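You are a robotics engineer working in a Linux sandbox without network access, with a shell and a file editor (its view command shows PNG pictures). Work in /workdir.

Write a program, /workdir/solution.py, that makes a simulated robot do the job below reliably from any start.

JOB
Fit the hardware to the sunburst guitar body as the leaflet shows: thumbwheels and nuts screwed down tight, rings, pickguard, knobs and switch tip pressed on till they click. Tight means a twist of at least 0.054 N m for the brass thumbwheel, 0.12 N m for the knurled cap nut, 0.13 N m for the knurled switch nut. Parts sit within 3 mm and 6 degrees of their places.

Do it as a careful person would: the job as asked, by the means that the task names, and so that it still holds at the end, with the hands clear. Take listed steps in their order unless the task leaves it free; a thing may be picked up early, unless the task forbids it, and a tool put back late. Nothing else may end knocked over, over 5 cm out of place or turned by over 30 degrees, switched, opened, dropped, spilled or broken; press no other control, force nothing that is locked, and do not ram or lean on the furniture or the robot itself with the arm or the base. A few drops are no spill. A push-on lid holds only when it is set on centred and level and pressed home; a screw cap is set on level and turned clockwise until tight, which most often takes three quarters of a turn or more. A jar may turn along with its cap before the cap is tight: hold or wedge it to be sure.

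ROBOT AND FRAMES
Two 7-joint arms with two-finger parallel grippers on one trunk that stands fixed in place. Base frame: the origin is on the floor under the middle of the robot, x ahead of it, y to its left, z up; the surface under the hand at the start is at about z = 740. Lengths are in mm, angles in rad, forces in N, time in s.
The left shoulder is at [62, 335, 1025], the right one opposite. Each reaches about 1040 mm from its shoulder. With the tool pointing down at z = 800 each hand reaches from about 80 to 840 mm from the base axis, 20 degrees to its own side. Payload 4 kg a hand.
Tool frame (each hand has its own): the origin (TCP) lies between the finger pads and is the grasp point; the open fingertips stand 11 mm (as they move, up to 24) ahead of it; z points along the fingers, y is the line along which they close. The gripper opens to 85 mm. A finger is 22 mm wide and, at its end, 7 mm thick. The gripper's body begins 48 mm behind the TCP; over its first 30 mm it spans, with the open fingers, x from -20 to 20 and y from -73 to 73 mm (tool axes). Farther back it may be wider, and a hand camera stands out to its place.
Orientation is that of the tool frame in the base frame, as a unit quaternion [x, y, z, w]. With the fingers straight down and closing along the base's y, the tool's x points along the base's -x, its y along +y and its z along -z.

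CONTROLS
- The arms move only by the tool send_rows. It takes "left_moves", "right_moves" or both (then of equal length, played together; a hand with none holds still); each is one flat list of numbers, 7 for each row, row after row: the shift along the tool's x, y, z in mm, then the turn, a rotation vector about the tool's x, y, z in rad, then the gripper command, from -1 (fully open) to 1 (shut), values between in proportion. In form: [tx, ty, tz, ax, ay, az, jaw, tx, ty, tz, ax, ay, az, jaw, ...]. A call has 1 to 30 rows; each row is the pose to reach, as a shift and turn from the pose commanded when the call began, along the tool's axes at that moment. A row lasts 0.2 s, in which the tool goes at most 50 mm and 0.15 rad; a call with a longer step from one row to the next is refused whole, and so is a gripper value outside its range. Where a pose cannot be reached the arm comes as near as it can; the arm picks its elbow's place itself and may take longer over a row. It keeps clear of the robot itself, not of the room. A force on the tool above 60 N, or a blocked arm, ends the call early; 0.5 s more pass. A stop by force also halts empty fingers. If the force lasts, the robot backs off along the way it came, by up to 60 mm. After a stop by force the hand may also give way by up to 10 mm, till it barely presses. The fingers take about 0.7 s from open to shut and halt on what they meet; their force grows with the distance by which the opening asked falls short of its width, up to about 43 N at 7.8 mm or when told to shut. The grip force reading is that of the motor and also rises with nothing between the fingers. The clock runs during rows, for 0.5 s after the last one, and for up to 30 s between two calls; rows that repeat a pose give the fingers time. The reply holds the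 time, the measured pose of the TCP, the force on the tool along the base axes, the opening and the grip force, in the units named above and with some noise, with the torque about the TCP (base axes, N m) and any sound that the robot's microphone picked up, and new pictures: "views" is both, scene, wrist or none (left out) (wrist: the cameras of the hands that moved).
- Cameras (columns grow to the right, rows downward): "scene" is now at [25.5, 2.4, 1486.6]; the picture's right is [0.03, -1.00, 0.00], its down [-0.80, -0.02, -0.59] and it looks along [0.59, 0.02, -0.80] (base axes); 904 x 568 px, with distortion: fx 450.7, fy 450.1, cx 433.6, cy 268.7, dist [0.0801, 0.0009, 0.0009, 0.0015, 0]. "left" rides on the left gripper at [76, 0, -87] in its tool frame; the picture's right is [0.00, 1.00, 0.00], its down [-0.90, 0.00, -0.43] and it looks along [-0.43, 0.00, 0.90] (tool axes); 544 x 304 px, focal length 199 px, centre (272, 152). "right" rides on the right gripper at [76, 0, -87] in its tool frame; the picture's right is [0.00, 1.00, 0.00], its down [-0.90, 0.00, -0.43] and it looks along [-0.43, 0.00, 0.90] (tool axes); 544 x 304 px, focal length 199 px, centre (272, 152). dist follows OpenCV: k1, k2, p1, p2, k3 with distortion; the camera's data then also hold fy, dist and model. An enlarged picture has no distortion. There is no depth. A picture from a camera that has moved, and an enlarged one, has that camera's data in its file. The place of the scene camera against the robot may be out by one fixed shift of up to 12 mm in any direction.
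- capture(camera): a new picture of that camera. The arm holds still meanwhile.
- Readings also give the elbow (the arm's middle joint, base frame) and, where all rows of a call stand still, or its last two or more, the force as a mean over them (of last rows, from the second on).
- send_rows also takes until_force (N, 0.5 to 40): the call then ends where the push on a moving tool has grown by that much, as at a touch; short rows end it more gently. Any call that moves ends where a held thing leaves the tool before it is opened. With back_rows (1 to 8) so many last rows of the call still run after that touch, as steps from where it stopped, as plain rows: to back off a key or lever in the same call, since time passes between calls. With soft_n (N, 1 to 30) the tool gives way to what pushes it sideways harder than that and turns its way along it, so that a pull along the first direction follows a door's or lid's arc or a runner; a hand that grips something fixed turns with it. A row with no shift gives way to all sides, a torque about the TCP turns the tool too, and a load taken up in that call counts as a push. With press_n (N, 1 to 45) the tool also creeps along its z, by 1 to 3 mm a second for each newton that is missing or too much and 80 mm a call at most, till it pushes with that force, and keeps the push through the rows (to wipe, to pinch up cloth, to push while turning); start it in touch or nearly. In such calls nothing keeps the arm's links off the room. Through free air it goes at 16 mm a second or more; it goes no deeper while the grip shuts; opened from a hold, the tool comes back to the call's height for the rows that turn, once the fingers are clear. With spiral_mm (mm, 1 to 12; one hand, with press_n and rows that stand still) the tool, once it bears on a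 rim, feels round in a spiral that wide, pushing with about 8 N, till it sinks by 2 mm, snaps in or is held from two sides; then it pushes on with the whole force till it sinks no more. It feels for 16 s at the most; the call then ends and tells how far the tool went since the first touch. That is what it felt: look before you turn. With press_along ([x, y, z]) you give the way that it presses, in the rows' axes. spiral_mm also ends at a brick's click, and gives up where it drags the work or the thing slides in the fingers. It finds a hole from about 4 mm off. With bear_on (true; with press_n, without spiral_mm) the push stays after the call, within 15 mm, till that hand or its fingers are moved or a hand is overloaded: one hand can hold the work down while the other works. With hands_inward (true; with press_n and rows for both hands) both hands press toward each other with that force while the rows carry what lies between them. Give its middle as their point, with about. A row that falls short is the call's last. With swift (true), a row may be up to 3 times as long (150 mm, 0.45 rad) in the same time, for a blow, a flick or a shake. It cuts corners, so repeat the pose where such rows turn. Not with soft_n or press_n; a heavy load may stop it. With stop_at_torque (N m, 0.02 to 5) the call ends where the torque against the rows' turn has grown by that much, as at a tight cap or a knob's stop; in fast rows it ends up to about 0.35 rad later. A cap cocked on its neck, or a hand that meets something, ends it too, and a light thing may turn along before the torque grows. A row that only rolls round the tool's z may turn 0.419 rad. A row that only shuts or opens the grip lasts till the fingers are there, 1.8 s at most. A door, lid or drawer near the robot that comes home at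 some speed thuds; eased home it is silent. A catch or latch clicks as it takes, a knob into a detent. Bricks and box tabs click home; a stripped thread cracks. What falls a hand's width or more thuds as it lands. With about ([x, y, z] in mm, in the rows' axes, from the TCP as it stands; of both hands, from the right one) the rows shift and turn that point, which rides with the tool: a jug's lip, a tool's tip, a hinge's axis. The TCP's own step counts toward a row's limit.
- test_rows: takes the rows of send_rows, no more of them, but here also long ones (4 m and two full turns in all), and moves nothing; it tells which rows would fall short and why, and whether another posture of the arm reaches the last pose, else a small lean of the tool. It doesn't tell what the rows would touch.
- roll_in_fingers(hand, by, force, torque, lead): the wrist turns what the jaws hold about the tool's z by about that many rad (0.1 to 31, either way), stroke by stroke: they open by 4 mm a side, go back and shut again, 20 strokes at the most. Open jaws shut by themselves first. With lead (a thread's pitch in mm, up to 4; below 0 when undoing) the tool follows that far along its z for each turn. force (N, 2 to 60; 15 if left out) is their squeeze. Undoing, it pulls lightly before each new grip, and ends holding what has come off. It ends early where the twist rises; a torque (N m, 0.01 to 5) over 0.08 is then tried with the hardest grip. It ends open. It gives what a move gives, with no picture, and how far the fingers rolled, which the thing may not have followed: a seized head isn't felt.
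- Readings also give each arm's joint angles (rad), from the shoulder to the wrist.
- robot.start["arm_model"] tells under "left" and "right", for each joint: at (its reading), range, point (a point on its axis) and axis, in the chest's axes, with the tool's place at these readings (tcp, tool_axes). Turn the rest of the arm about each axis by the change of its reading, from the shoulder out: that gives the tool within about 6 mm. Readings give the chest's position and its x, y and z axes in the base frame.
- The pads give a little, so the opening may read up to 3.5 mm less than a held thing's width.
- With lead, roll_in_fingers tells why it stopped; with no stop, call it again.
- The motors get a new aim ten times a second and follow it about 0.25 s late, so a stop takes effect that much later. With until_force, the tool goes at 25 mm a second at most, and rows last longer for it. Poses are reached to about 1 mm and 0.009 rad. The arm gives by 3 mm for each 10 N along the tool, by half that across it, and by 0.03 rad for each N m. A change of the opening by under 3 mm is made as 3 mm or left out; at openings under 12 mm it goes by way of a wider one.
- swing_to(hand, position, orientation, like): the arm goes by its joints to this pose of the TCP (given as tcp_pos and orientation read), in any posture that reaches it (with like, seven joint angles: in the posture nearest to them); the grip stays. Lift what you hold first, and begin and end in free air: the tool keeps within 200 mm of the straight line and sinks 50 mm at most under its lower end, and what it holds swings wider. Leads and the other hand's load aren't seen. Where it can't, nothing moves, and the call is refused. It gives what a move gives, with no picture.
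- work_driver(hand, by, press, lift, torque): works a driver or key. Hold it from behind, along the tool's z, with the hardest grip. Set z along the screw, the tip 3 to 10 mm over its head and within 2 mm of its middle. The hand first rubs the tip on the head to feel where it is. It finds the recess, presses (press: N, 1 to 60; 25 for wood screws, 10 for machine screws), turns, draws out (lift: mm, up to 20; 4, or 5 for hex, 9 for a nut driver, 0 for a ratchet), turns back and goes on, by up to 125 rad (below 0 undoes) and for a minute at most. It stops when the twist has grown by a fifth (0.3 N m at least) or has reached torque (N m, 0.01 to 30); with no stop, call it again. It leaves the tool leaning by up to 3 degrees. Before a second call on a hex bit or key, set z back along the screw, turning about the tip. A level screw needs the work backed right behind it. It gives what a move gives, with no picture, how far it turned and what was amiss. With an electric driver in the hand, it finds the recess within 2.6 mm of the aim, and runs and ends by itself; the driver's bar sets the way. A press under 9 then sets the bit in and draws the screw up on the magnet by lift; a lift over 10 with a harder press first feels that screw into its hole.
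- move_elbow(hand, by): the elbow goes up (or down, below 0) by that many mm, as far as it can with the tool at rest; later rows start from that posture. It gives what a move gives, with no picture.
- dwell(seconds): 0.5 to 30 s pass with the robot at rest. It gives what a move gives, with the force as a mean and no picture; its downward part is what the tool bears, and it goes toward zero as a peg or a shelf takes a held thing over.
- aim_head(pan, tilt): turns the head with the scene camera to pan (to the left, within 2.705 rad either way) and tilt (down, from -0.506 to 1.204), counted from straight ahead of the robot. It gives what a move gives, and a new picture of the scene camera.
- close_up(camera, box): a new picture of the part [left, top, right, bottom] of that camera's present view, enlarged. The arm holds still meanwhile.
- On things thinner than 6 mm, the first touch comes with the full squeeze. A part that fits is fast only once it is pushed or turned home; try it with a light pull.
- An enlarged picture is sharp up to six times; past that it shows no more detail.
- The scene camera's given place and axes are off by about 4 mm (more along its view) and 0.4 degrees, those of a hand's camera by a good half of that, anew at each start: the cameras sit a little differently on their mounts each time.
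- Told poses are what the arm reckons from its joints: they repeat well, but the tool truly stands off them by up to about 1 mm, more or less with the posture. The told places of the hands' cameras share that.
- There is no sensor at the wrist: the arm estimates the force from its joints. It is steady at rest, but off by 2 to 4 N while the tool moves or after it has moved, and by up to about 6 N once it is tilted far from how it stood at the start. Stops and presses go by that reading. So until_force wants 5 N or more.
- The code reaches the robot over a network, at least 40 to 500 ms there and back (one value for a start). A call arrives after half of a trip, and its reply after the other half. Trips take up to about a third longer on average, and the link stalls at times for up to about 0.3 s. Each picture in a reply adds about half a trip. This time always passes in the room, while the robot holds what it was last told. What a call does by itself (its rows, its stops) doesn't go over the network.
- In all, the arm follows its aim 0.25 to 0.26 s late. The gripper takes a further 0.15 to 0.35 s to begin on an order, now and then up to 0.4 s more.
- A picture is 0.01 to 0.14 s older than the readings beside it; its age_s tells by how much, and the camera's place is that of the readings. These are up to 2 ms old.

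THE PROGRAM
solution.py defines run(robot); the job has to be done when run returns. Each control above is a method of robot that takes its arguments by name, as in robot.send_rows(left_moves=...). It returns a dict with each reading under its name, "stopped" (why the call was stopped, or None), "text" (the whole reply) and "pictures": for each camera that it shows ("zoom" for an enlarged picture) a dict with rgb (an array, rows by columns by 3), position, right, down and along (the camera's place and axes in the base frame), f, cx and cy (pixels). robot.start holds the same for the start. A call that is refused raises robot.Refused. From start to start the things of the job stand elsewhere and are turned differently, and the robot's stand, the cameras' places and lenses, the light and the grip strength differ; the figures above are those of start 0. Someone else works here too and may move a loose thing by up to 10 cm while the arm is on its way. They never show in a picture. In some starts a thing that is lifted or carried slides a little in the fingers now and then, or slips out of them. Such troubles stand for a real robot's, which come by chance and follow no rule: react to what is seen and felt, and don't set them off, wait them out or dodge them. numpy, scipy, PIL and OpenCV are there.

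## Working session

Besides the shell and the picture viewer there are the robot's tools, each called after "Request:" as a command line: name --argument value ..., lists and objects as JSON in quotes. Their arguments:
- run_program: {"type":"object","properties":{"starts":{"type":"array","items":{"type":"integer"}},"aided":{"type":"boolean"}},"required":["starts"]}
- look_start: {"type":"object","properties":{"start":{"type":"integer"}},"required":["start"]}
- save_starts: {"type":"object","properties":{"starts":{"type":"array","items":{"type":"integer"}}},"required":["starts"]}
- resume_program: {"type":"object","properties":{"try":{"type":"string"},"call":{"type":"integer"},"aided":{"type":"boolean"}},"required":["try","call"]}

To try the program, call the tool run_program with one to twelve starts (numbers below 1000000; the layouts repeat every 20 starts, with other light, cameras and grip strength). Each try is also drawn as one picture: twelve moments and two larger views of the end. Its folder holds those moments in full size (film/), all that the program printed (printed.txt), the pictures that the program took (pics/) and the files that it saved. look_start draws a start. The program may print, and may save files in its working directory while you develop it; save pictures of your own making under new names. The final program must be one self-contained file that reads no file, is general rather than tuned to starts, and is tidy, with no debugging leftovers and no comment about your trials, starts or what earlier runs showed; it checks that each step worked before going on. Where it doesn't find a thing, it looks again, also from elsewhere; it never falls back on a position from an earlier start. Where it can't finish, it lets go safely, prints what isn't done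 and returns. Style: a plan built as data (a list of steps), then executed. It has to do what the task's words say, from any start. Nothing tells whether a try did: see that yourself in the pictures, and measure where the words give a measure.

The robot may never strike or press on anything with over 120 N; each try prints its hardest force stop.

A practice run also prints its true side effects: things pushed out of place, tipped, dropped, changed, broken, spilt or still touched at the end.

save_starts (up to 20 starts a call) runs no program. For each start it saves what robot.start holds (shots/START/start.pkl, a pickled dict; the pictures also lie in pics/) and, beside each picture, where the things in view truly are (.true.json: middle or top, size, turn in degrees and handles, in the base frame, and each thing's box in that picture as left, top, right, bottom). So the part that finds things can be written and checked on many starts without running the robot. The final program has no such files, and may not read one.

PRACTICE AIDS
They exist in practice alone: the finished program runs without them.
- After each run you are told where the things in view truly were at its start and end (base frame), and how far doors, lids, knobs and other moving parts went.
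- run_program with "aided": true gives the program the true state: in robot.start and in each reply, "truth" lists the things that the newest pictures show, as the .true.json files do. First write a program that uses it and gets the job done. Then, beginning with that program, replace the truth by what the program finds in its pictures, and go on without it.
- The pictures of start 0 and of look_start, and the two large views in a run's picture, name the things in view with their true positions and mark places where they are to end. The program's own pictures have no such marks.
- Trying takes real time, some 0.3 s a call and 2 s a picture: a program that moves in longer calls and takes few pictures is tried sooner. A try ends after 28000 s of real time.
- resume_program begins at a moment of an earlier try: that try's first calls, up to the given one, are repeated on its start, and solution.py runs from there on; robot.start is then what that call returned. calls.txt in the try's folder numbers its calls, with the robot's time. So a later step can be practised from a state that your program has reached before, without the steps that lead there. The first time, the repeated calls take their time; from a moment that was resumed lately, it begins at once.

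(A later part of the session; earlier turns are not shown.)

```bash
cd /workdir; ls; ls dev runs; cat dev/lib0.py
```

```text
dev
pics
runs
shots
solution.py
start0
dev:
fit0.py
last.sh
lib0.py
measure_body.py
measure_parts.py
sheet.py
wheelz.py

runs:
002_start0
003_start0
004_start0
005_start0
006_start0
007_start0
008_start0
009_start0
010_start0
011_start0
import numpy as np, cv2, pickle, time
from scipy.spatial.transform import Rotation as Rot
np.set_printoptions(precision=2,suppress=True,linewidth=200)
def Rz(a): return Rot.from_euler('z', a).as_matrix()
def Rdown(yaw=0.0,pitch=0.0):
    return Rz(yaw) @ np.diag([-1.0, 1.0, -1.0]) @ Rot.from_euler('y', pitch).as_matrix()
CAM=np.array([76.,0,-87]); ALONG=np.array([-0.43,0,0.903])
class A:
    def __init__(s, robot):
        s.r=robot; s.last=robot.start; s.jaw={'left':-1,'right':-1}; s.pics={}; s.yaw={'left':0.,'right':0.}; s.t0=time.time()
    def pose(s,h):
        return np.array(s.last[h+'_tcp_pos'],float), Rot.from_quat(s.last[h+'_orientation']).as_matrix()
    def curyaw(s,h):
        R=s.pose(h)[1]; y=np.arctan2(-R[0,1],R[1,1])
        s.yaw[h]+= (y-s.yaw[h]+np.pi)%(2*np.pi)-np.pi
        return s.yaw[h]
    def curpitch(s,h):
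        M=Rdown(s.curyaw(h)).T@s.pose(h)[1]
        return np.arctan2(M[0,2],M[2,2])
    def go(s,h,p,yaw=None,pitch=None,jaw=None,step=45,astep=0.14,hold=1,**kw):
        p=np.array(p,float)
        if jaw is not None: s.jaw[h]=jaw
        if yaw is None: yaw=s.curyaw(h)
        if pitch is None: pitch=s.curpitch(h)
        while True:
            p0,R0=s.pose(h); y0=s.curyaw(h); t0=s.curpitch(h)
            n=int(max(1,np.ceil(np.linalg.norm(p-p0)/step),np.ceil(np.hypot(yaw-y0,pitch-t0)/astep)))
            idx=list(range(1,n+1))+[n]*hold
            full=len(idx)<=30 and abs(yaw-y0)<2.9
            if not full: idx=idx[:min(18,n-1)]
            rows=[]
            for i in idx:
                k=i/n
                rows+=list(R0.T@(p-p0)*k)+list(Rot.from_matrix(R0.T@Rdown(y0+(yaw-y0)*k,t0+(pitch-t0)*k)).as_rotvec())+[s.jaw[h]]
            s.last=s.r.send_rows(**{h+'_moves':[float(x) for x in rows]},**kw)
            s.yaw[h]=y0+(yaw-y0)*idx[-1]/n
            if full or s.last['stopped']: return s.last
    def rel(s,h,d,n=1,hold=1,jaw=None,rot=(0,0,0),**kw):
        if jaw is not None: s.jaw[h]=jaw
        R0=s.pose(h)[1]; rows=[]
        for i in list(range(1,n+1))+[n]*hold:
            rows+=list(R0.T@np.array(d,float)*i/n)+list(np.array(rot)*i/n)+[s.jaw[h]]
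        s.last=s.r.send_rows(**{h+'_moves':[float(x) for x in rows]},**kw)
        return s.last
    def grip(s,h,w,n=1):
        return s.rel(h,(0,0,0),n=n,hold=0,jaw=float(np.clip(1-2*w/85,-1,1)))
    def st(s,h,tag=''):
        l=s.last
        extra=[x for x in l['text'].split('\n') if not x.startswith(('left_','right_','chest','head','t:','left joints','right joints'))]
        print(f"[{l['t']:.1f}/{time.time()-s.t0:.0f}]",tag,l[h+'_tcp_pos'],'yaw %.3f'%s.curyaw(h),'F',l[h+'_ft_force'],'T',l[h+'_ft_torque'],'w',l[h+'_gripper_width'],'f',l[h+'_finger_force'],'q7',l[h+'_joint angles'][6],l['stopped'],extra)
    def snap(s,name,cam,box=None):
        r=s.r.capture(camera=cam) if box is None else s.r.close_up(camera=cam,box=[int(round(b)) for b in box])
        p=dict(r['pictures'][cam if box is None else 'zoom'])
        if cam!='scene':
            p['tcp'],p['R']=s.pose(cam); p['q']=s.last[cam+'_joint angles']; p['width']=s.last[cam+'_gripper_width']
        p['truth']=r.get('truth')
        s.pics[name]=p
        cv2.imwrite(name+'.png',p['rgb'][:,:,::-1])
        return p
    def zoomat(s,name,h,pt,zoom=6):
        p,R=s.pose(h); v=R.T@(np.array(pt,float)-p)-CAM
        z=v@ALONG; u=272+198.7*v[1]/z; w=152+198.7*(v@np.array([-0.903,0,-0.43]))/z
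        hw,hh=272/zoom,152/zoom
        u=np.clip(u,hw,544-hw); w=np.clip(w,hh,304-hh)
        return s.snap(name,h,[u-hw,w-hh,u+hw,w+hh])
    def save(s):
        pickle.dump(s.pics,open('mypics.pkl','wb'))
def tipz(w): return 11+np.sqrt(57.5**2-(w/2-5.5)**2)-44
def exact(a,h,p,yaw=None,pitch=None,n=2):
    a.go(h,p,yaw,pitch,hold=2)
    for i in range(n):
        if np.linalg.norm(a.pose(h)[0]-p)<0.2: break
        a.go(h,p,yaw,pitch,hold=2)
def truth(a,name):
    r=a.r.capture(camera='scene'); print([(t['centre'],t['yaw'],t['tilt']) for t in r['truth'] if name in t['name']])
def tr(p,name): print('   truth',[(t['centre'],t['yaw'],t['tilt']) for t in p['truth'] or [] if name in t['name']])
def pick(a,h,c,zt,w,yaw,gap=12,squeeze=8):
    z=zt+tipz(w)
    a.jaw[h]=1-2*(w+gap)/85
    a.go(h,[c[0],c[1],880],yaw,0); exact(a,h,np.array([c[0],c[1],z+25]),yaw,0); exact(a,h,np.array([c[0],c[1],z]),yaw,0); a.st(h,'down')
    a.grip(h,w-squeeze); a.st(h,'gripped'); a.rel(h,[0,0,25],n=3); a.st(h,'lifted'); a.rel(h,[0,0,70],n=3)
    return z
def jw(w): return float(np.clip(1-2*w/85,-1,1))
def turn(a,h,ang,dz=0,step=0.41,hold=0,**kw):
    n=int(np.ceil(abs(ang)/step)); rows=[]
    for i in list(range(1,n+1))+[n]*hold: rows+=[0,0,dz*i/n,0,0,ang*i/n,a.jaw[h]]
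    a.last=a.r.send_rows(**{h+'_moves':[float(x) for x in rows]},**kw)
def insert(a,h,name,t,top,off,yaw,depth,press,zoom=4):
    t=np.array([t[0],t[1],0.])
    a.go(h,t+[0,0,875],yaw); exact(a,h,t+[0,0,top+off+12],yaw,0); a.st(h,'hover '+name)
    tr(a.zoomat(name+'_hover',h,t+[0,0,top+8],zoom),name)
    exact(a,h,t+[0,0,top+off+2],yaw,0,n=1)
    a.rel(h,[0,0,-depth-2],n=int(min(28,depth)),until_force=7); a.last['stopped']=bool(a.last['stopped']); a.last['text']=a.last['text'].split('stopped')[0]; a.st(h,'touch'); print('   bottom at %.1f'%(a.pose(h)[0][2]-off))
    for p in press:
        a.rel(h,[0,0,0],n=6,press_n=p); a.st(h,f'press {p}'); print('   bottom at %.1f'%(a.pose(h)[0][2]-off))
def done(a,h,name,t,w,z,zoom=4):
    a.grip(h,w+9); a.rel(h,[0,0,35],n=3); tr(a.zoomat(name+'_done',h,np.r_[t,z],zoom),name)
def strokes(a,h,name,t,w,n,pitch):
    a.grip(h,w+9); turn(a,h,-(0.3-a.curyaw(h)))
    for i in range(n):
        a.grip(h,0); turn(a,h,4.5,pitch*4.5/6.283,step=0.44,swift=True,stop_at_torque=0.28); a.st(h,'turned'); stop=a.last['stopped']
        y=a.curyaw(h); a.grip(h,w+9); turn(a,h,-((0.3-y)%6.283),step=0.44,swift=True)
        tr(a.zoomat(f'{name}_{i}',h,np.r_[t,800],6),name)
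        if stop: break
```

```bash
cd /workdir; cat dev/fit0.py; cat dev/sheet.py; cat dev/last.sh; tail -n +200 solution.py | head -120
```

```text
import numpy as np, cv2, pickle
from scipy.spatial.transform import Rotation as Rot
from scipy.optimize import least_squares
np.set_printoptions(precision=2,suppress=True,linewidth=200)
def rv(v): return Rot.from_rotvec(v).as_matrix()
class View:
    def __init__(s,p):
        s.p=p; s.rgb=p['rgb']; s.img=cv2.GaussianBlur(np.sqrt(p['rgb'].astype(np.float32)+8)*20,(0,0),0.8)
        s.R0=np.array([p['right'],p['down'],p['along']]).T; u,_,vt=np.linalg.svd(s.R0); s.R0=u@vt
        s.C0=np.array(p['position'],float); s.R,s.C=s.R0,s.C0
        s.f,s.c=p['f'],np.array([p['cx'],p['cy']])-0.5
    def mount(s,m):
        s.R=s.R0@rv(m[3:6]); s.C=s.C0+s.R0@m[:3]
    def proj(s,X):
        q=(X-s.C)@s.R
        return q[...,:2]/q[...,2:]*s.f+s.c
    def back(s,uv,z):
        d=np.c_[(np.atleast_2d(uv)-s.c)/s.f,np.ones(len(np.atleast_2d(uv)))]@s.R.T
        return s.C+d*((z-s.C[2])/d[:,2])[:,None]
    def normals(s,X,T):
        u=s.proj(X); t=s.proj(X+T*0.1)-u; t/=np.linalg.norm(t,axis=1,keepdims=True)+1e-9
        return u,np.c_[-t[:,1],t[:,0]]
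    def profile(s,u,n,r):
        o=np.arange(-r-1,r+1.01,0.5); t=np.c_[n[:,1],-n[:,0]]; acc=0
        for k in (-1.5,0,1.5):
            g=(u[:,None]+o[None,:,None]*n[:,None]+k*t[:,None]).astype(np.float32)
            acc=acc+cv2.remap(s.img,g[...,0],g[...,1],cv2.INTER_LINEAR,borderMode=cv2.BORDER_REPLICATE)/3
        return o[1:-1],np.linalg.norm(acc[:,2:]-acc[:,:-2],axis=2)
    def snap(s,u,n,r):
        o,g=s.profile(u,n,r)
        pk=np.zeros_like(g); pk[:,1:-1]=g[:,1:-1]*((g[:,1:-1]>=g[:,:-2])&(g[:,1:-1]>g[:,2:]))
        sc=np.sqrt(pk)*np.exp(-0.5*(o/(0.7*r))**2)
        k=np.clip(sc.argmax(1),1,len(o)-2); i=np.arange(len(u))
        a,b,c=g[i,k-1],g[i,k],g[i,k+1]
        d=o[k]+0.5*np.clip(0.5*(a-c)/np.minimum(a-2*b+c,-1e-6),-1,1)
        h,w=s.img.shape[:2]
        ok=(u[:,0]>3)&(u[:,0]<w-4)&(u[:,1]>3)&(u[:,1]<h-4)
        return d,ok*pk[i,k]**2/(pk[i,k]**2+6.0**2)
    def shift(s,u,n,r):
        gx=cv2.Sobel(s.img,cv2.CV_32F,1,0)/8; gy=cv2.Sobel(s.img,cv2.CV_32F,0,1)/8
        b=np.round(np.arctan2(n[:,1],n[:,0])/np.pi*8).astype(int)%8
        pad=400; acc=np.zeros((2*r+1,2*r+1),np.float32); tot=np.linalg.norm(np.dstack([gx,gy]),axis=2)
        for k in range(8):
            g=np.linalg.norm(gx*np.cos(k*np.pi/8)+gy*np.sin(k*np.pi/8),axis=2)
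            m=np.pad(cv2.GaussianBlur((g/(tot+1e-3))**4*g/(g+6),(0,0),1.0),pad)
            for x,y in np.round(u[b==k]).astype(int)+pad:
                if r<=x<m.shape[1]-r-1 and r<=y<m.shape[0]-r-1: acc+=m[y-r:y+r+1,x-r:x+r+1]
        y,x=np.unravel_index(acc.argmax(),acc.shape)
        return np.array([x-r,y-r],float),acc.max()/len(u)
def circle(r,z,n=48,c=(0,0)):
    a=(np.arange(n)+0.5)*2*np.pi/n
    return np.c_[c[0]+r*np.cos(a),c[1]+r*np.sin(a),np.full(n,z)],np.c_[-np.sin(a),np.cos(a),0*a]
def poly(V,z,n=12,gap=0.12):
    V=np.array(V,float);P=[];T=[]
    for a,b in zip(V,np.roll(V,-1,0)):
        k=np.linspace(gap,1-gap,n)[:,None]; P.append(a+(b-a)*k); T.append(np.tile((b-a)/np.linalg.norm(b-a),(n,1)))
    P=np.vstack(P);T=np.vstack(T)
    return np.c_[P,np.full(len(P),z)],np.c_[T,np.zeros(len(P))]
def rect(a,b,z,n=16,gap=0.1): return poly([(-a,-b),(a,-b),(a,b),(-a,b)],z,n,gap)
def sil(r0,z0,r1,z1,cam,n=8):
    k=(r1-r0)/(z1-z0); d=np.hypot(cam[0],cam[1]); c=np.clip((r0+k*(cam[2]-z0))/d,-1,1); P=[];T=[]
    for sg in (1,-1):
        a=np.arctan2(cam[1],cam[0])+sg*np.arccos(c); e=np.array([np.cos(a),np.sin(a),0]); A=e*r0+[0,0,z0]; B=e*r1+[0,0,z1]
        P.append(A+(B-A)*((np.arange(n)+.5)/n)[:,None]); T.append(np.tile((B-A)/np.linalg.norm(B-A),(n,1)))
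    return np.vstack(P),np.vstack(T)
def cat(*cs): return np.vstack([c[0] for c in cs]),np.vstack([c[1] for c in cs])
def lathe_inside(prof):
    prof=np.array(prof,float)
    def f(X): return (np.hypot(X[...,0],X[...,1])<np.interp(X[...,2],prof[:,1]+np.arange(len(prof))*1e-4,prof[:,0],left=0,right=0)-0.05)&(X[...,2]<prof[-1,1]-0.02)&(X[...,2]>prof[0,1]+0.02)
    return f
def visible(P,cam,inside):
    d=cam-P; d/=np.linalg.norm(d,axis=1,keepdims=True)
    return ~inside(P[:,None]+d[:,None]*np.geomspace(0.3,40,30)[None,:,None]).any(1)
def draw(v,u,w=None,scale=2,box=None):
    im=cv2.resize(v.rgb[:,:,::-1],None,fx=scale,fy=scale,interpolation=cv2.INTER_CUBIC)
    for i,p in enumerate(u):
        cv2.circle(im,tuple(np.round(((p+0.5)*scale-0.5)*16).astype(int)),14,(0,255,0) if w is None or w[i]>0.4 else (0,0,255),-1,cv2.LINE_AA,4)
    if box:
        c=((u.min(0)+u.max(0))/2*scale).astype(int); im=cv2.copyMakeBorder(im,box,box,box,box,0)[c[1]+box//2:c[1]+box*3//2,c[0]+box//2:c[0]+box*3//2]
    return im
def joint(items,x0,sig,ranges=(6,4,3,2,2),setup=None):
    """items: (view, fn(x, view)->(X,T,vis))"""
    x=np.array(x0,float); x0=x.copy(); sig=np.array(sig,float)
    for r in ranges:
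        if setup: setup(x)
        obs=[]
        for v,fn in items:
            X,T,vis=fn(x,v); u,n=v.normals(X,T); d,w=v.snap(u,n,r)
            obs.append((u+d[:,None]*n,n,w*vis,vis))
        def res(x):
            if setup: setup(x)
            return np.concatenate([((v.proj(fn(x,v,False)[0])-o[0])*o[1]).sum(1) for (v,fn),o in zip(items,obs)])
        w=np.concatenate([o[2] for o in obs])
        e=res(x); J=np.array([(res(x+np.eye(len(x))[i]*min(sig[i],1)*1e-3)-e)/(min(sig[i],1)*1e-3) for i in range(len(x))]).T
        dx=np.zeros(len(x))
        for k in range(6):
            ee=e+J@dx; ww=w/(1+(ee/max(0.5,r/4))**2)
            dx=np.linalg.solve(J.T@(J*ww[:,None])+np.diag(1/sig**2),-J.T@(ww*e)-(x-x0)/sig**2)
        x=x+dx
    if setup: setup(x)
    ee=e+J@dx
    return x,np.sqrt((ww*ee**2).sum()/ww.sum()),obs
import sys, cv2, numpy as np, os
def sheet(files,out,cols=3,scale=1.0):
    ims=[]
    for f in files:
        im=cv2.imread(f) if isinstance(f,str) else f[1]
        if im is None: continue
        name=os.path.basename(f)[:-4] if isinstance(f,str) else f[0]
        if scale!=1: im=cv2.resize(im,None,fx=scale,fy=scale,interpolation=cv2.INTER_AREA if scale<1 else cv2.INTER_CUBIC)
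        im=im.copy(); cv2.putText(im,name,(4,14),0,0.45,(0,0,0),3); cv2.putText(im,name,(4,14),0,0.45,(0,255,255),1); ims.append(im)
    h=max(i.shape[0] for i in ims); w=max(i.shape[1] for i in ims)
    W=np.zeros((h*((len(ims)+cols-1)//cols),w*cols,3),np.uint8)
    for k,i in enumerate(ims): W[k//cols*h:k//cols*h+i.shape[0],k%cols*w:k%cols*w+i.shape[1]]=i
    cv2.imwrite(out,W)
if __name__=='__main__':
    sheet(sys.argv[4:],sys.argv[1],int(sys.argv[2]),float(sys.argv[3]))
#!/bin/bash
d=$(ls -d /workdir/runs/* | tail -1); echo $d; cut -c1-${1:-230} $d/printed.txt
```

```bash
cd /workdir; tail -n 45 solution.py; ls runs/011_start0 runs/011_start0/film | head -80; cut -c1-260 runs/011_start0/printed.txt | head -90
```

```text
def tr(p,name): print('   truth',[(t['centre'],t['yaw'],t['tilt']) for t in p['truth'] or [] if name in t['name']])
def pick(a,h,c,zt,w,yaw,gap=12,squeeze=8):
    z=zt+tipz(w)
    a.jaw[h]=1-2*(w+gap)/85
    a.go(h,[c[0],c[1],880],yaw,0); exact(a,h,np.array([c[0],c[1],z+25]),yaw,0); exact(a,h,np.array([c[0],c[1],z]),yaw,0); a.st(h,'down')
    a.grip(h,w-squeeze); a.st(h,'gripped'); a.rel(h,[0,0,25],n=3); a.st(h,'lifted'); a.rel(h,[0,0,70],n=3)
    return z
def jw(w): return float(np.clip(1-2*w/85,-1,1))
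def turn(a,h,ang,dz=0,step=0.41,hold=0,**kw):
    n=int(np.ceil(abs(ang)/step)); rows=[]
    for i in list(range(1,n+1))+[n]*hold: rows+=[0,0,dz*i/n,0,0,ang*i/n,a.jaw[h]]
    a.last=a.r.send_rows(**{h+'_moves':[float(x) for x in rows]},**kw)
def insert(a,h,name,t,top,off,yaw,depth,press,zoom=4):
    t=np.array([t[0],t[1],0.])
    a.go(h,t+[0,0,875],yaw); exact(a,h,t+[0,0,top+off+12],yaw,0); a.st(h,'hover '+name)
    tr(a.zoomat(name+'_hover',h,t+[0,0,top+8],zoom),name)
    exact(a,h,t+[0,0,top+off+2],yaw,0,n=1)
    a.rel(h,[0,0,-depth-2],n=int(min(28,depth)),until_force=7); a.last['stopped']=bool(a.last['stopped']); a.last['text']=a.last['text'].split('stopped')[0]; a.st(h,'touch'); print('   bottom at %.1f'%(a.pose(h)[0][2]-off))
    for p in press:
        a.rel(h,[0,0,0],n=6,press_n=p); a.st(h,f'press {p}'); print('   bottom at %.1f'%(a.pose(h)[0][2]-off))
def done(a,h,name,t,w,z,zoom=4):
    a.grip(h,w+9); a.rel(h,[0,0,35],n=3); tr(a.zoomat(name+'_done',h,np.r_[t,z],zoom),name)
def strokes(a,h,name,t,w,n,pitch):
    a.grip(h,w+9); turn(a,h,-(0.3-a.curyaw(h)))
    for i in range(n):
        a.grip(h,0); turn(a,h,4.5,pitch*4.5/6.283,step=0.44,swift=True,stop_at_torque=0.28); a.st(h,'turned'); stop=a.last['stopped']
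        y=a.curyaw(h); a.grip(h,w+9); turn(a,h,-((0.3-y)%6.283),step=0.44,swift=True)
        tr(a.zoomat(f'{name}_{i}',h,np.r_[t,800],6),name)
        if stop: break
def run(robot):
    a=A(robot); h='right'
    a.go('left',[400,450,1000],0.6)
    z=pick(a,h,[643.86,-316.07],750,19,-0.75); t=[552.04,151.35]
    insert(a,h,'tail',t,806,z-748,0,22,[10],2); done(a,h,'tail',t,19,798,2)
    z=pick(a,h,[612.89,-249.19],750,16,-0.5); t=[510.91,151.22]
    insert(a,h,'cap',t,806,z-748,-0.5,10,[6]); strokes(a,h,'cap',t,16,9,1.0); done(a,h,'cap',t,16,805)
    z=pick(a,h,[408.33,-469.06],744,25,-1.0); t=[454.16,65.15]
    insert(a,h,'gold',t,798,z-740,-0.5,14,[10,18,28]); done(a,h,'gold',t,25,798)
    z=pick(a,h,[553.78,-275.15],754,34,-1.57); t=[638.1,-114.51]
    insert(a,h,'washer',t,811,z-755,-0.5,24,[]); done(a,h,'washer',t,34,790)
    z=pick(a,h,[554,-330.14],756.2,19,-1.57)
    insert(a,h,'switch nut',t,811,z-755,-0.5,26,[6]); strokes(a,h,'switch nut',t,19,9,0.8); done(a,h,'switch nut',t,19,795)
    z=pick(a,h,[738.22,-293.34],747,12,-0.5)
    insert(a,h,'tip',t,811,z-740,-0.5,14,[10,16,24]); done(a,h,'tip',t,12,810)
    a.save()
runs/011_start0:
calls.txt
cap_0.png
cap_done.png
cap_hover.png
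film
film.png
gold_done.png
gold_hover.png
mypics.pkl
pics
printed.txt
solution.py
switch nut_0.png
switch nut_1.png
switch nut_2.png
switch nut_3.png
switch nut_4.png
switch nut_5.png
switch nut_6.png
switch nut_7.png
switch nut_8.png
switch nut_done.png
switch nut_hover.png
tail_done.png
tail_hover.png
tip_done.png
tip_hover.png
washer_done.png
washer_hover.png

runs/011_start0/film:
00_0s.png
01_19s.png
02_41s.png
03_59s.png
04_78s.png
05_102s.png
06_122s.png
07_156s.png
08_183s.png
09_219s.png
10_276s.png
11_322s.png
[12.1/12] down [644.1, -316.0, 774.5] yaw -0.754 F [-1.1, 0.6, 1.3] T [-0.15, -0.15, -0.05] w 30.8 f 0.1 q7 1.967 None []
[13.2/15] gripped [644.1, -316.0, 774.6] yaw -0.754 F [-0.9, 0.4, 1.3] T [-0.15, -0.16, -0.05] w 18.7 f 30.7 q7 1.965 None []
[14.6/17] lifted [644.1, -316.2, 799.4] yaw -0.754 F [-0.2, 0.6, -1.0] T [0.08, 0.1, -0.21] w 18.7 f 31.0 q7 1.981 None []
[22.7/29] hover tail [552.2, 150.7, 844.6] yaw 0.000 F [-0.2, -0.6, 0.1] T [-0.02, -0.09, -0.05] w 18.7 f 30.8 q7 2.154 None []
   truth [([553.0, 151.0, 824.0], 90.0, 0)]
[30.4/40] touch [552.5, 151.4, 813.8] yaw -0.002 F [-0.6, -0.4, 2.2] T [-0.01, -0.29, -0.12] w 18.7 f 30.7 q7 2.142 True ['']
   bottom at 787.4
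[32.4/44] press 10 [552.9, 151.8, 813.7] yaw -0.000 F [-3.5, -3.5, 9.6] T [0.01, -0.32, -0.1] w 18.7 f 31.1 q7 2.143 None []
   bottom at 787.3
   truth [([553.0, 152.0, 793.0], 90.0, 0)]
[45.6/57] down [613.0, -249.6, 774.1] yaw -0.499 F [-0.2, 0.6, 0.5] T [-0.09, 0.12, 0.05] w 28.1 f 0.1 q7 2.054 None []
[46.8/58] gripped [612.4, -249.5, 774.5] yaw -0.505 F [-0.6, -0.7, -0.3] T [0.06, -0.07, 0.03] w 15.2 f 31.1 q7 2.046 None []
[48.3/61] lifted [612.7, -249.0, 799.3] yaw -0.505 F [0.3, 0.3, -1.3] T [-0.2, 0.09, -0.07] w 15.2 f 30.6 q7 2.061 None []
[56.2/72] hover cap [510.7, 151.2, 844.4] yaw -0.497 F [0.0, -0.1, 0.0] T [-0.09, 0.15, -0.09] w 15.2 f 31.0 q7 1.592 None []
   truth [([511.0, 152.0, 824.0], -97.0, 1), ([525.0, -489.0, 746.0], -45.0, 0)]
[60.8/80] touch [511.2, 151.3, 831.5] yaw -0.505 F [0.1, 0.8, 1.5] T [-0.25, 0.04, -0.11] w 15.2 f 30.6 q7 1.58 True ['']
   bottom at 805.1
[62.7/84] press 6 [511.2, 151.3, 831.5] yaw -0.505 F [-1.4, -0.9, 6.9] T [-0.27, 0.07, -0.09] w 15.2 f 30.7 q7 1.58 None []
   bottom at 805.1
[68.8/93] turned [511.3, 151.1, 828.0] yaw -0.951 F [0.6, 0.3, -0.4] T [-0.13, 0.08, 0.0] w 15.2 f 42.4 q7 1.258 stopped in row 4 (right hand): the torque grew by the amount asked; the commanded pose is now the measured one ['stopped in row 4 (right hand): the
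   truth [([512.0, 151.0, 811.0], -168.0, 0), ([525.0, -489.0, 746.0], -45.0, 0)]
   truth [([512.0, 151.0, 811.0], -168.0, 0), ([525.0, -489.0, 746.0], -45.0, 0)]
[85.1/111] down [407.9, -469.5, 768.3] yaw -0.997 F [0.1, 0.1, 0.5] T [-0.23, 0.26, -0.14] w 37.1 f 0.1 q7 1.534 None []
[86.5/112] gripped [407.9, -469.5, 768.3] yaw -1.006 F [-0.1, 0.4, 0.8] T [-0.25, 0.26, -0.23] w 24.6 f 33.1 q7 1.527 None []
[87.9/113] lifted [408.4, -468.8, 793.1] yaw -1.006 F [-0.6, 0.3, -0.8] T [-0.11, -0.11, -0.17] w 24.6 f 33.5 q7 1.583 None []
[96.2/125] hover gold [453.8, 65.7, 838.0] yaw -0.499 F [0.4, 0.8, -0.1] T [-0.14, 0.11, -0.19] w 24.6 f 33.4 q7 1.279 None []
   truth [([455.0, 66.0, 817.0], 164.0, 1), ([388.0, -313.0, 753.0], -102.0, 32)]
[102.3/132] touch [454.3, 65.1, 816.6] yaw -0.504 F [-0.8, 0.6, 0.6] T [-0.3, -0.02, 0.0] w 24.6 f 33.8 q7 1.246 True ['']
   bottom at 788.5
[104.3/136] press 10 [454.3, 65.4, 816.5] yaw -0.504 F [-2.8, -1.8, 10.0] T [-0.33, -0.01, 0.0] w 24.6 f 34.1 q7 1.244 None []
   bottom at 788.4
[106.2/138] press 18 [453.9, 65.2, 814.8] yaw -0.505 F [-3.9, -3.7, 17.5] T [-0.45, 0.08, -0.04] w 24.2 f 33.3 q7 1.241 None ['heard: snap']
   bottom at 786.7
[108.2/141] press 28 [454.2, 65.0, 810.8] yaw -0.507 F [-5.5, -7.0, 27.0] T [-0.51, 0.2, 0.01] w 23.0 f 25.5 q7 1.234 None []
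   bottom at 782.7
   truth [([455.0, 65.0, 795.0], 173.0, 0), ([388.0, -313.0, 753.0], -102.0, 32)]
[121.0/153] down [553.7, -275.2, 777.0] yaw -1.568 F [0.3, 0.0, 0.6] T [-0.02, 0.06, -0.08] w 46.4 f 0.1 q7 0.85 None []
[122.4/154] gripped [553.7, -275.2, 777.1] yaw -1.568 F [0.5, -0.1, 0.5] T [-0.01, 0.08, -0.09] w 33.9 f 37.9 q7 0.85 None []
[123.8/157] lifted [553.5, -274.7, 802.7] yaw -1.568 F [-0.7, 0.8, -1.3] T [-0.33, 0.06, -0.05] w 33.9 f 37.5 q7 0.866 None []
[131.1/167] hover washer [638.1, -114.0, 846.0] yaw -0.495 F [0.3, -0.3, -1.0] T [0.01, 0.15, 0.07] w 33.9 f 37.2 q7 1.824 None []
   truth [([639.0, -114.0, 825.0], -29.0, 1)]
[139.2/181] touch [638.9, -114.6, 809.0] yaw -0.497 F [0.4, -0.1, 1.7] T [-0.01, 0.22, -0.21] w 33.9 f 37.8 q7 1.798 False []
   bottom at 786.7
   truth [([640.0, -115.0, 786.0], -29.0, 0)]
[151.8/197] down [553.7, -329.9, 781.4] yaw -1.568 F [-0.2, 0.2, 0.4] T [-0.1, 0.15, -0.15] w 30.8 f 0.1 q7 0.949 None []
[153.2/199] gripped [553.7, -330.0, 781.3] yaw -1.568 F [-0.2, 0.1, 0.4] T [-0.08, 0.15, -0.14] w 18.7 f 35.3 q7 0.949 None []
[154.5/201] lifted [553.4, -330.2, 805.9] yaw -1.568 F [-0.8, 0.4, -1.8] T [0.05, -0.08, -0.13] w 18.7 f 34.5 q7 0.965 None []
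[161.8/212] hover switch nut [638.5, -114.2, 849.0] yaw -0.505 F [1.0, -0.7, 0.0] T [0.02, 0.16, 0.0] w 18.7 f 34.4 q7 1.808 None []
   truth [([640.0, -115.0, 826.0], -29.0, 0)]
[169.5/225] touch [638.0, -114.3, 819.3] yaw -0.504 F [0.4, 1.3, 1.0] T [-0.16, 0.05, 0.01] w 18.7 f 35.0 q7 1.792 True ['']
   bottom at 793.7
[171.5/229] press 6 [638.0, -114.3, 819.3] yaw -0.504 F [-1.0, 0.4, 5.5] T [-0.18, 0.08, 0.01] w 18.7 f 34.2 q7 1.792 None []
   bottom at 793.7
[182.7/250] turned [638.6, -114.7, 815.5] yaw 2.083 F [2.7, 0.2, 1.0] T [0.08, -0.01, -0.09] w 18.3 f 42.9 q7 -0.911 None []
   truth [([639.0, -115.0, 795.0], 73.0, 0)]
[194.5/266] turned [638.6, -114.6, 814.6] yaw 2.078 F [2.8, 0.5, 0.8] T [0.04, 0.01, -0.12] w 18.7 f 42.8 q7 -0.906 None []
   truth [([639.0, -115.0, 794.0], 175.0, 0)]
[207.8/287] turned [638.8, -115.0, 814.2] yaw 2.083 F [3.4, -1.7, 0.7] T [-0.06, 0.16, -0.01] w 18.7 f 42.7 q7 -0.897 None []
   truth [([639.0, -115.0, 794.0], -80.0, 0)]
[218.9/305] turned [638.8, -115.0, 814.1] yaw 2.080 F [1.6, -0.7, 2.6] T [-0.11, -0.04, -0.18] w 18.7 f 42.9 q7 -0.901 None []
   truth [([639.0, -115.0, 793.0], 20.0, 0)]
[230.2/329] turned [638.8, -114.7, 813.1] yaw 2.092 F [3.5, -0.2, 1.2] T [0.11, 0.23, -0.06] w 18.7 f 42.6 q7 -0.887 None []
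   truth [([639.0, -115.0, 792.0], 123.0, 0)]
[242.7/358] turned [638.8, -114.9, 812.2] yaw 2.077 F [2.4, -2.1, -0.2] T [-0.02, 0.11, -0.07] w 18.3 f 42.8 q7 -0.944 None []
   truth [([639.0, -115.0, 792.0], -135.0, 0)]
[253.9/384] turned [638.4, -114.4, 811.7] yaw 2.087 F [0.9, -0.5, -0.2] T [0.0, 0.12, -0.04] w 18.7 f 43.1 q7 -0.935 None []
   truth [([639.0, -115.0, 791.0], -33.0, 0)]
[265.2/412] turned [638.8, -115.0, 811.6] yaw 2.085 F [2.5, -0.1, 1.1] T [-0.08, 0.03, -0.1] w 18.3 f 43.0 q7 -0.927 None []
   truth [([639.0, -115.0, 790.0], 72.0, 0)]
[275.6/439] turned [638.5, -114.6, 811.1] yaw 4.148 F [0.9, 0.7, 0.2] T [0.05, 0.18, -0.31] w 18.3 f 42.9 q7 0.721 stopped in row 7 (right hand): the torque grew by the amount asked; the commanded pose is now the measured one ['stopped in row 7 (right hand): t
   truth [([639.0, -115.0, 790.0], -75.0, 0)]
   truth [([639.0, -115.0, 790.0], -75.0, 0)]
[300.1/473] down [732.4, -286.1, 850.8] yaw -0.287 F [0.8, -0.1, 1.2] T [0.01, 0.13, 0.01] w 24.6 f 0.1 q7 -3.054 None ['right hand out of reach, approached as far as the arm can: row 1 (row 1: joint 7 at its end (1 is at the shoulder); short by 38.0 mm and 0.
[301.2/474] gripped [732.8, -286.0, 851.1] yaw -0.287 F [0.7, 0.0, 0.9] T [0.01, 0.12, -0.01] w 4.7 f 0.1 q7 -3.058 None []
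[302.2/475] lifted [732.3, -284.7, 861.7] yaw -0.287 F [1.0, -0.6, -1.1] T [0.02, 0.1, -0.11] w 4.7 f 0.1 q7 -3.063 None ['right hand out of reach, approached as far as the arm can: row 2 (row 2: joint 7 at its end (1 is at the shoulder); short by 7.0 mm and 0
[306.2/480] hover tip [709.4, -242.5, 870.5] yaw -0.291 F [-0.2, -0.6, -0.1] T [0.09, 0.0, -0.12] w 4.7 f 0.0 q7 -3.06 None ['right hand out of reach, approached as far as the arm can: row 1 (row 1: joint 7 at its end (1 is at the shoulder); short by 31.0 mm a
   truth []
[311.5/486] touch [703.7, -232.3, 851.7] yaw -0.293 F [0.5, 1.0, 0.5] T [-0.06, 0.21, -0.08] w 4.7 f 0.1 q7 -3.051 False []
   bottom at 820.2
[313.5/488] press 10 [703.7, -233.1, 829.4] yaw -0.293 F [0.1, 0.3, 1.4] T [-0.03, 0.12, -0.1] w 4.7 f 0.0 q7 -3.039 None []
   bottom at 797.9
[315.5/491] press 16 [704.0, -232.9, 798.8] yaw -0.293 F [0.1, -0.2, 1.2] T [0.05, 0.12, 0.0] w 4.7 f 0.1 q7 -3.028 None []
   bottom at 767.3
[318.3/496] press 24 [705.6, -234.1, 772.3] yaw -0.297 F [-4.3, -0.4, 19.4] T [-0.23, 0.32, 0.01] w 0.0 f 0.1 q7 -3.026 None []
   bottom at 740.8
   truth []
```

View /workdir/start0/pics/000_scene.png

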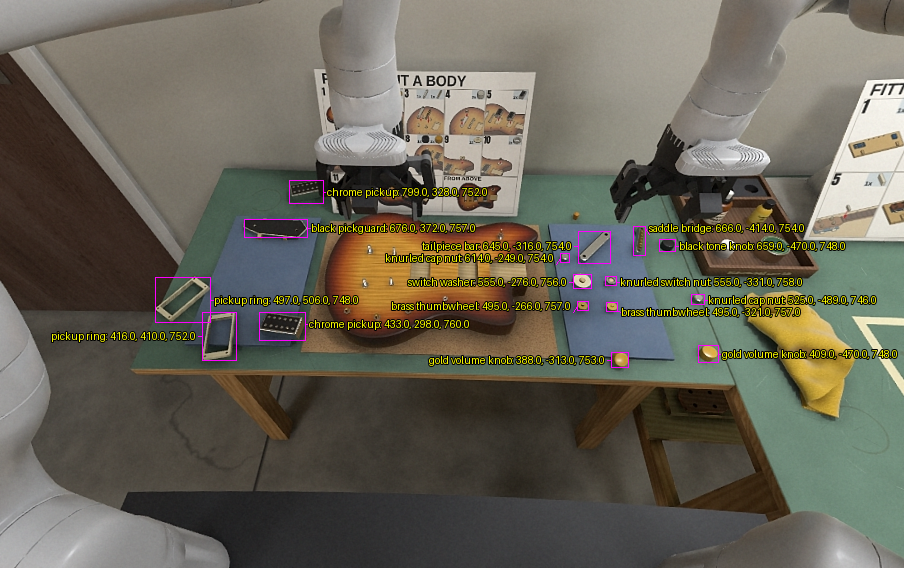

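```bash
cd /workdir/runs/011_start0; python3 ../../dev/sheet.py /tmp/s.png 3 1 tail_hover.png tail_done.png cap_hover.png cap_0.png cap_done.png gold_hover.png gold_done.png washer_hover.png washer_done.png "switch nut_hover.png" "switch nut_0.png" "switch nut_done.png"
```

```text
(no output)
```

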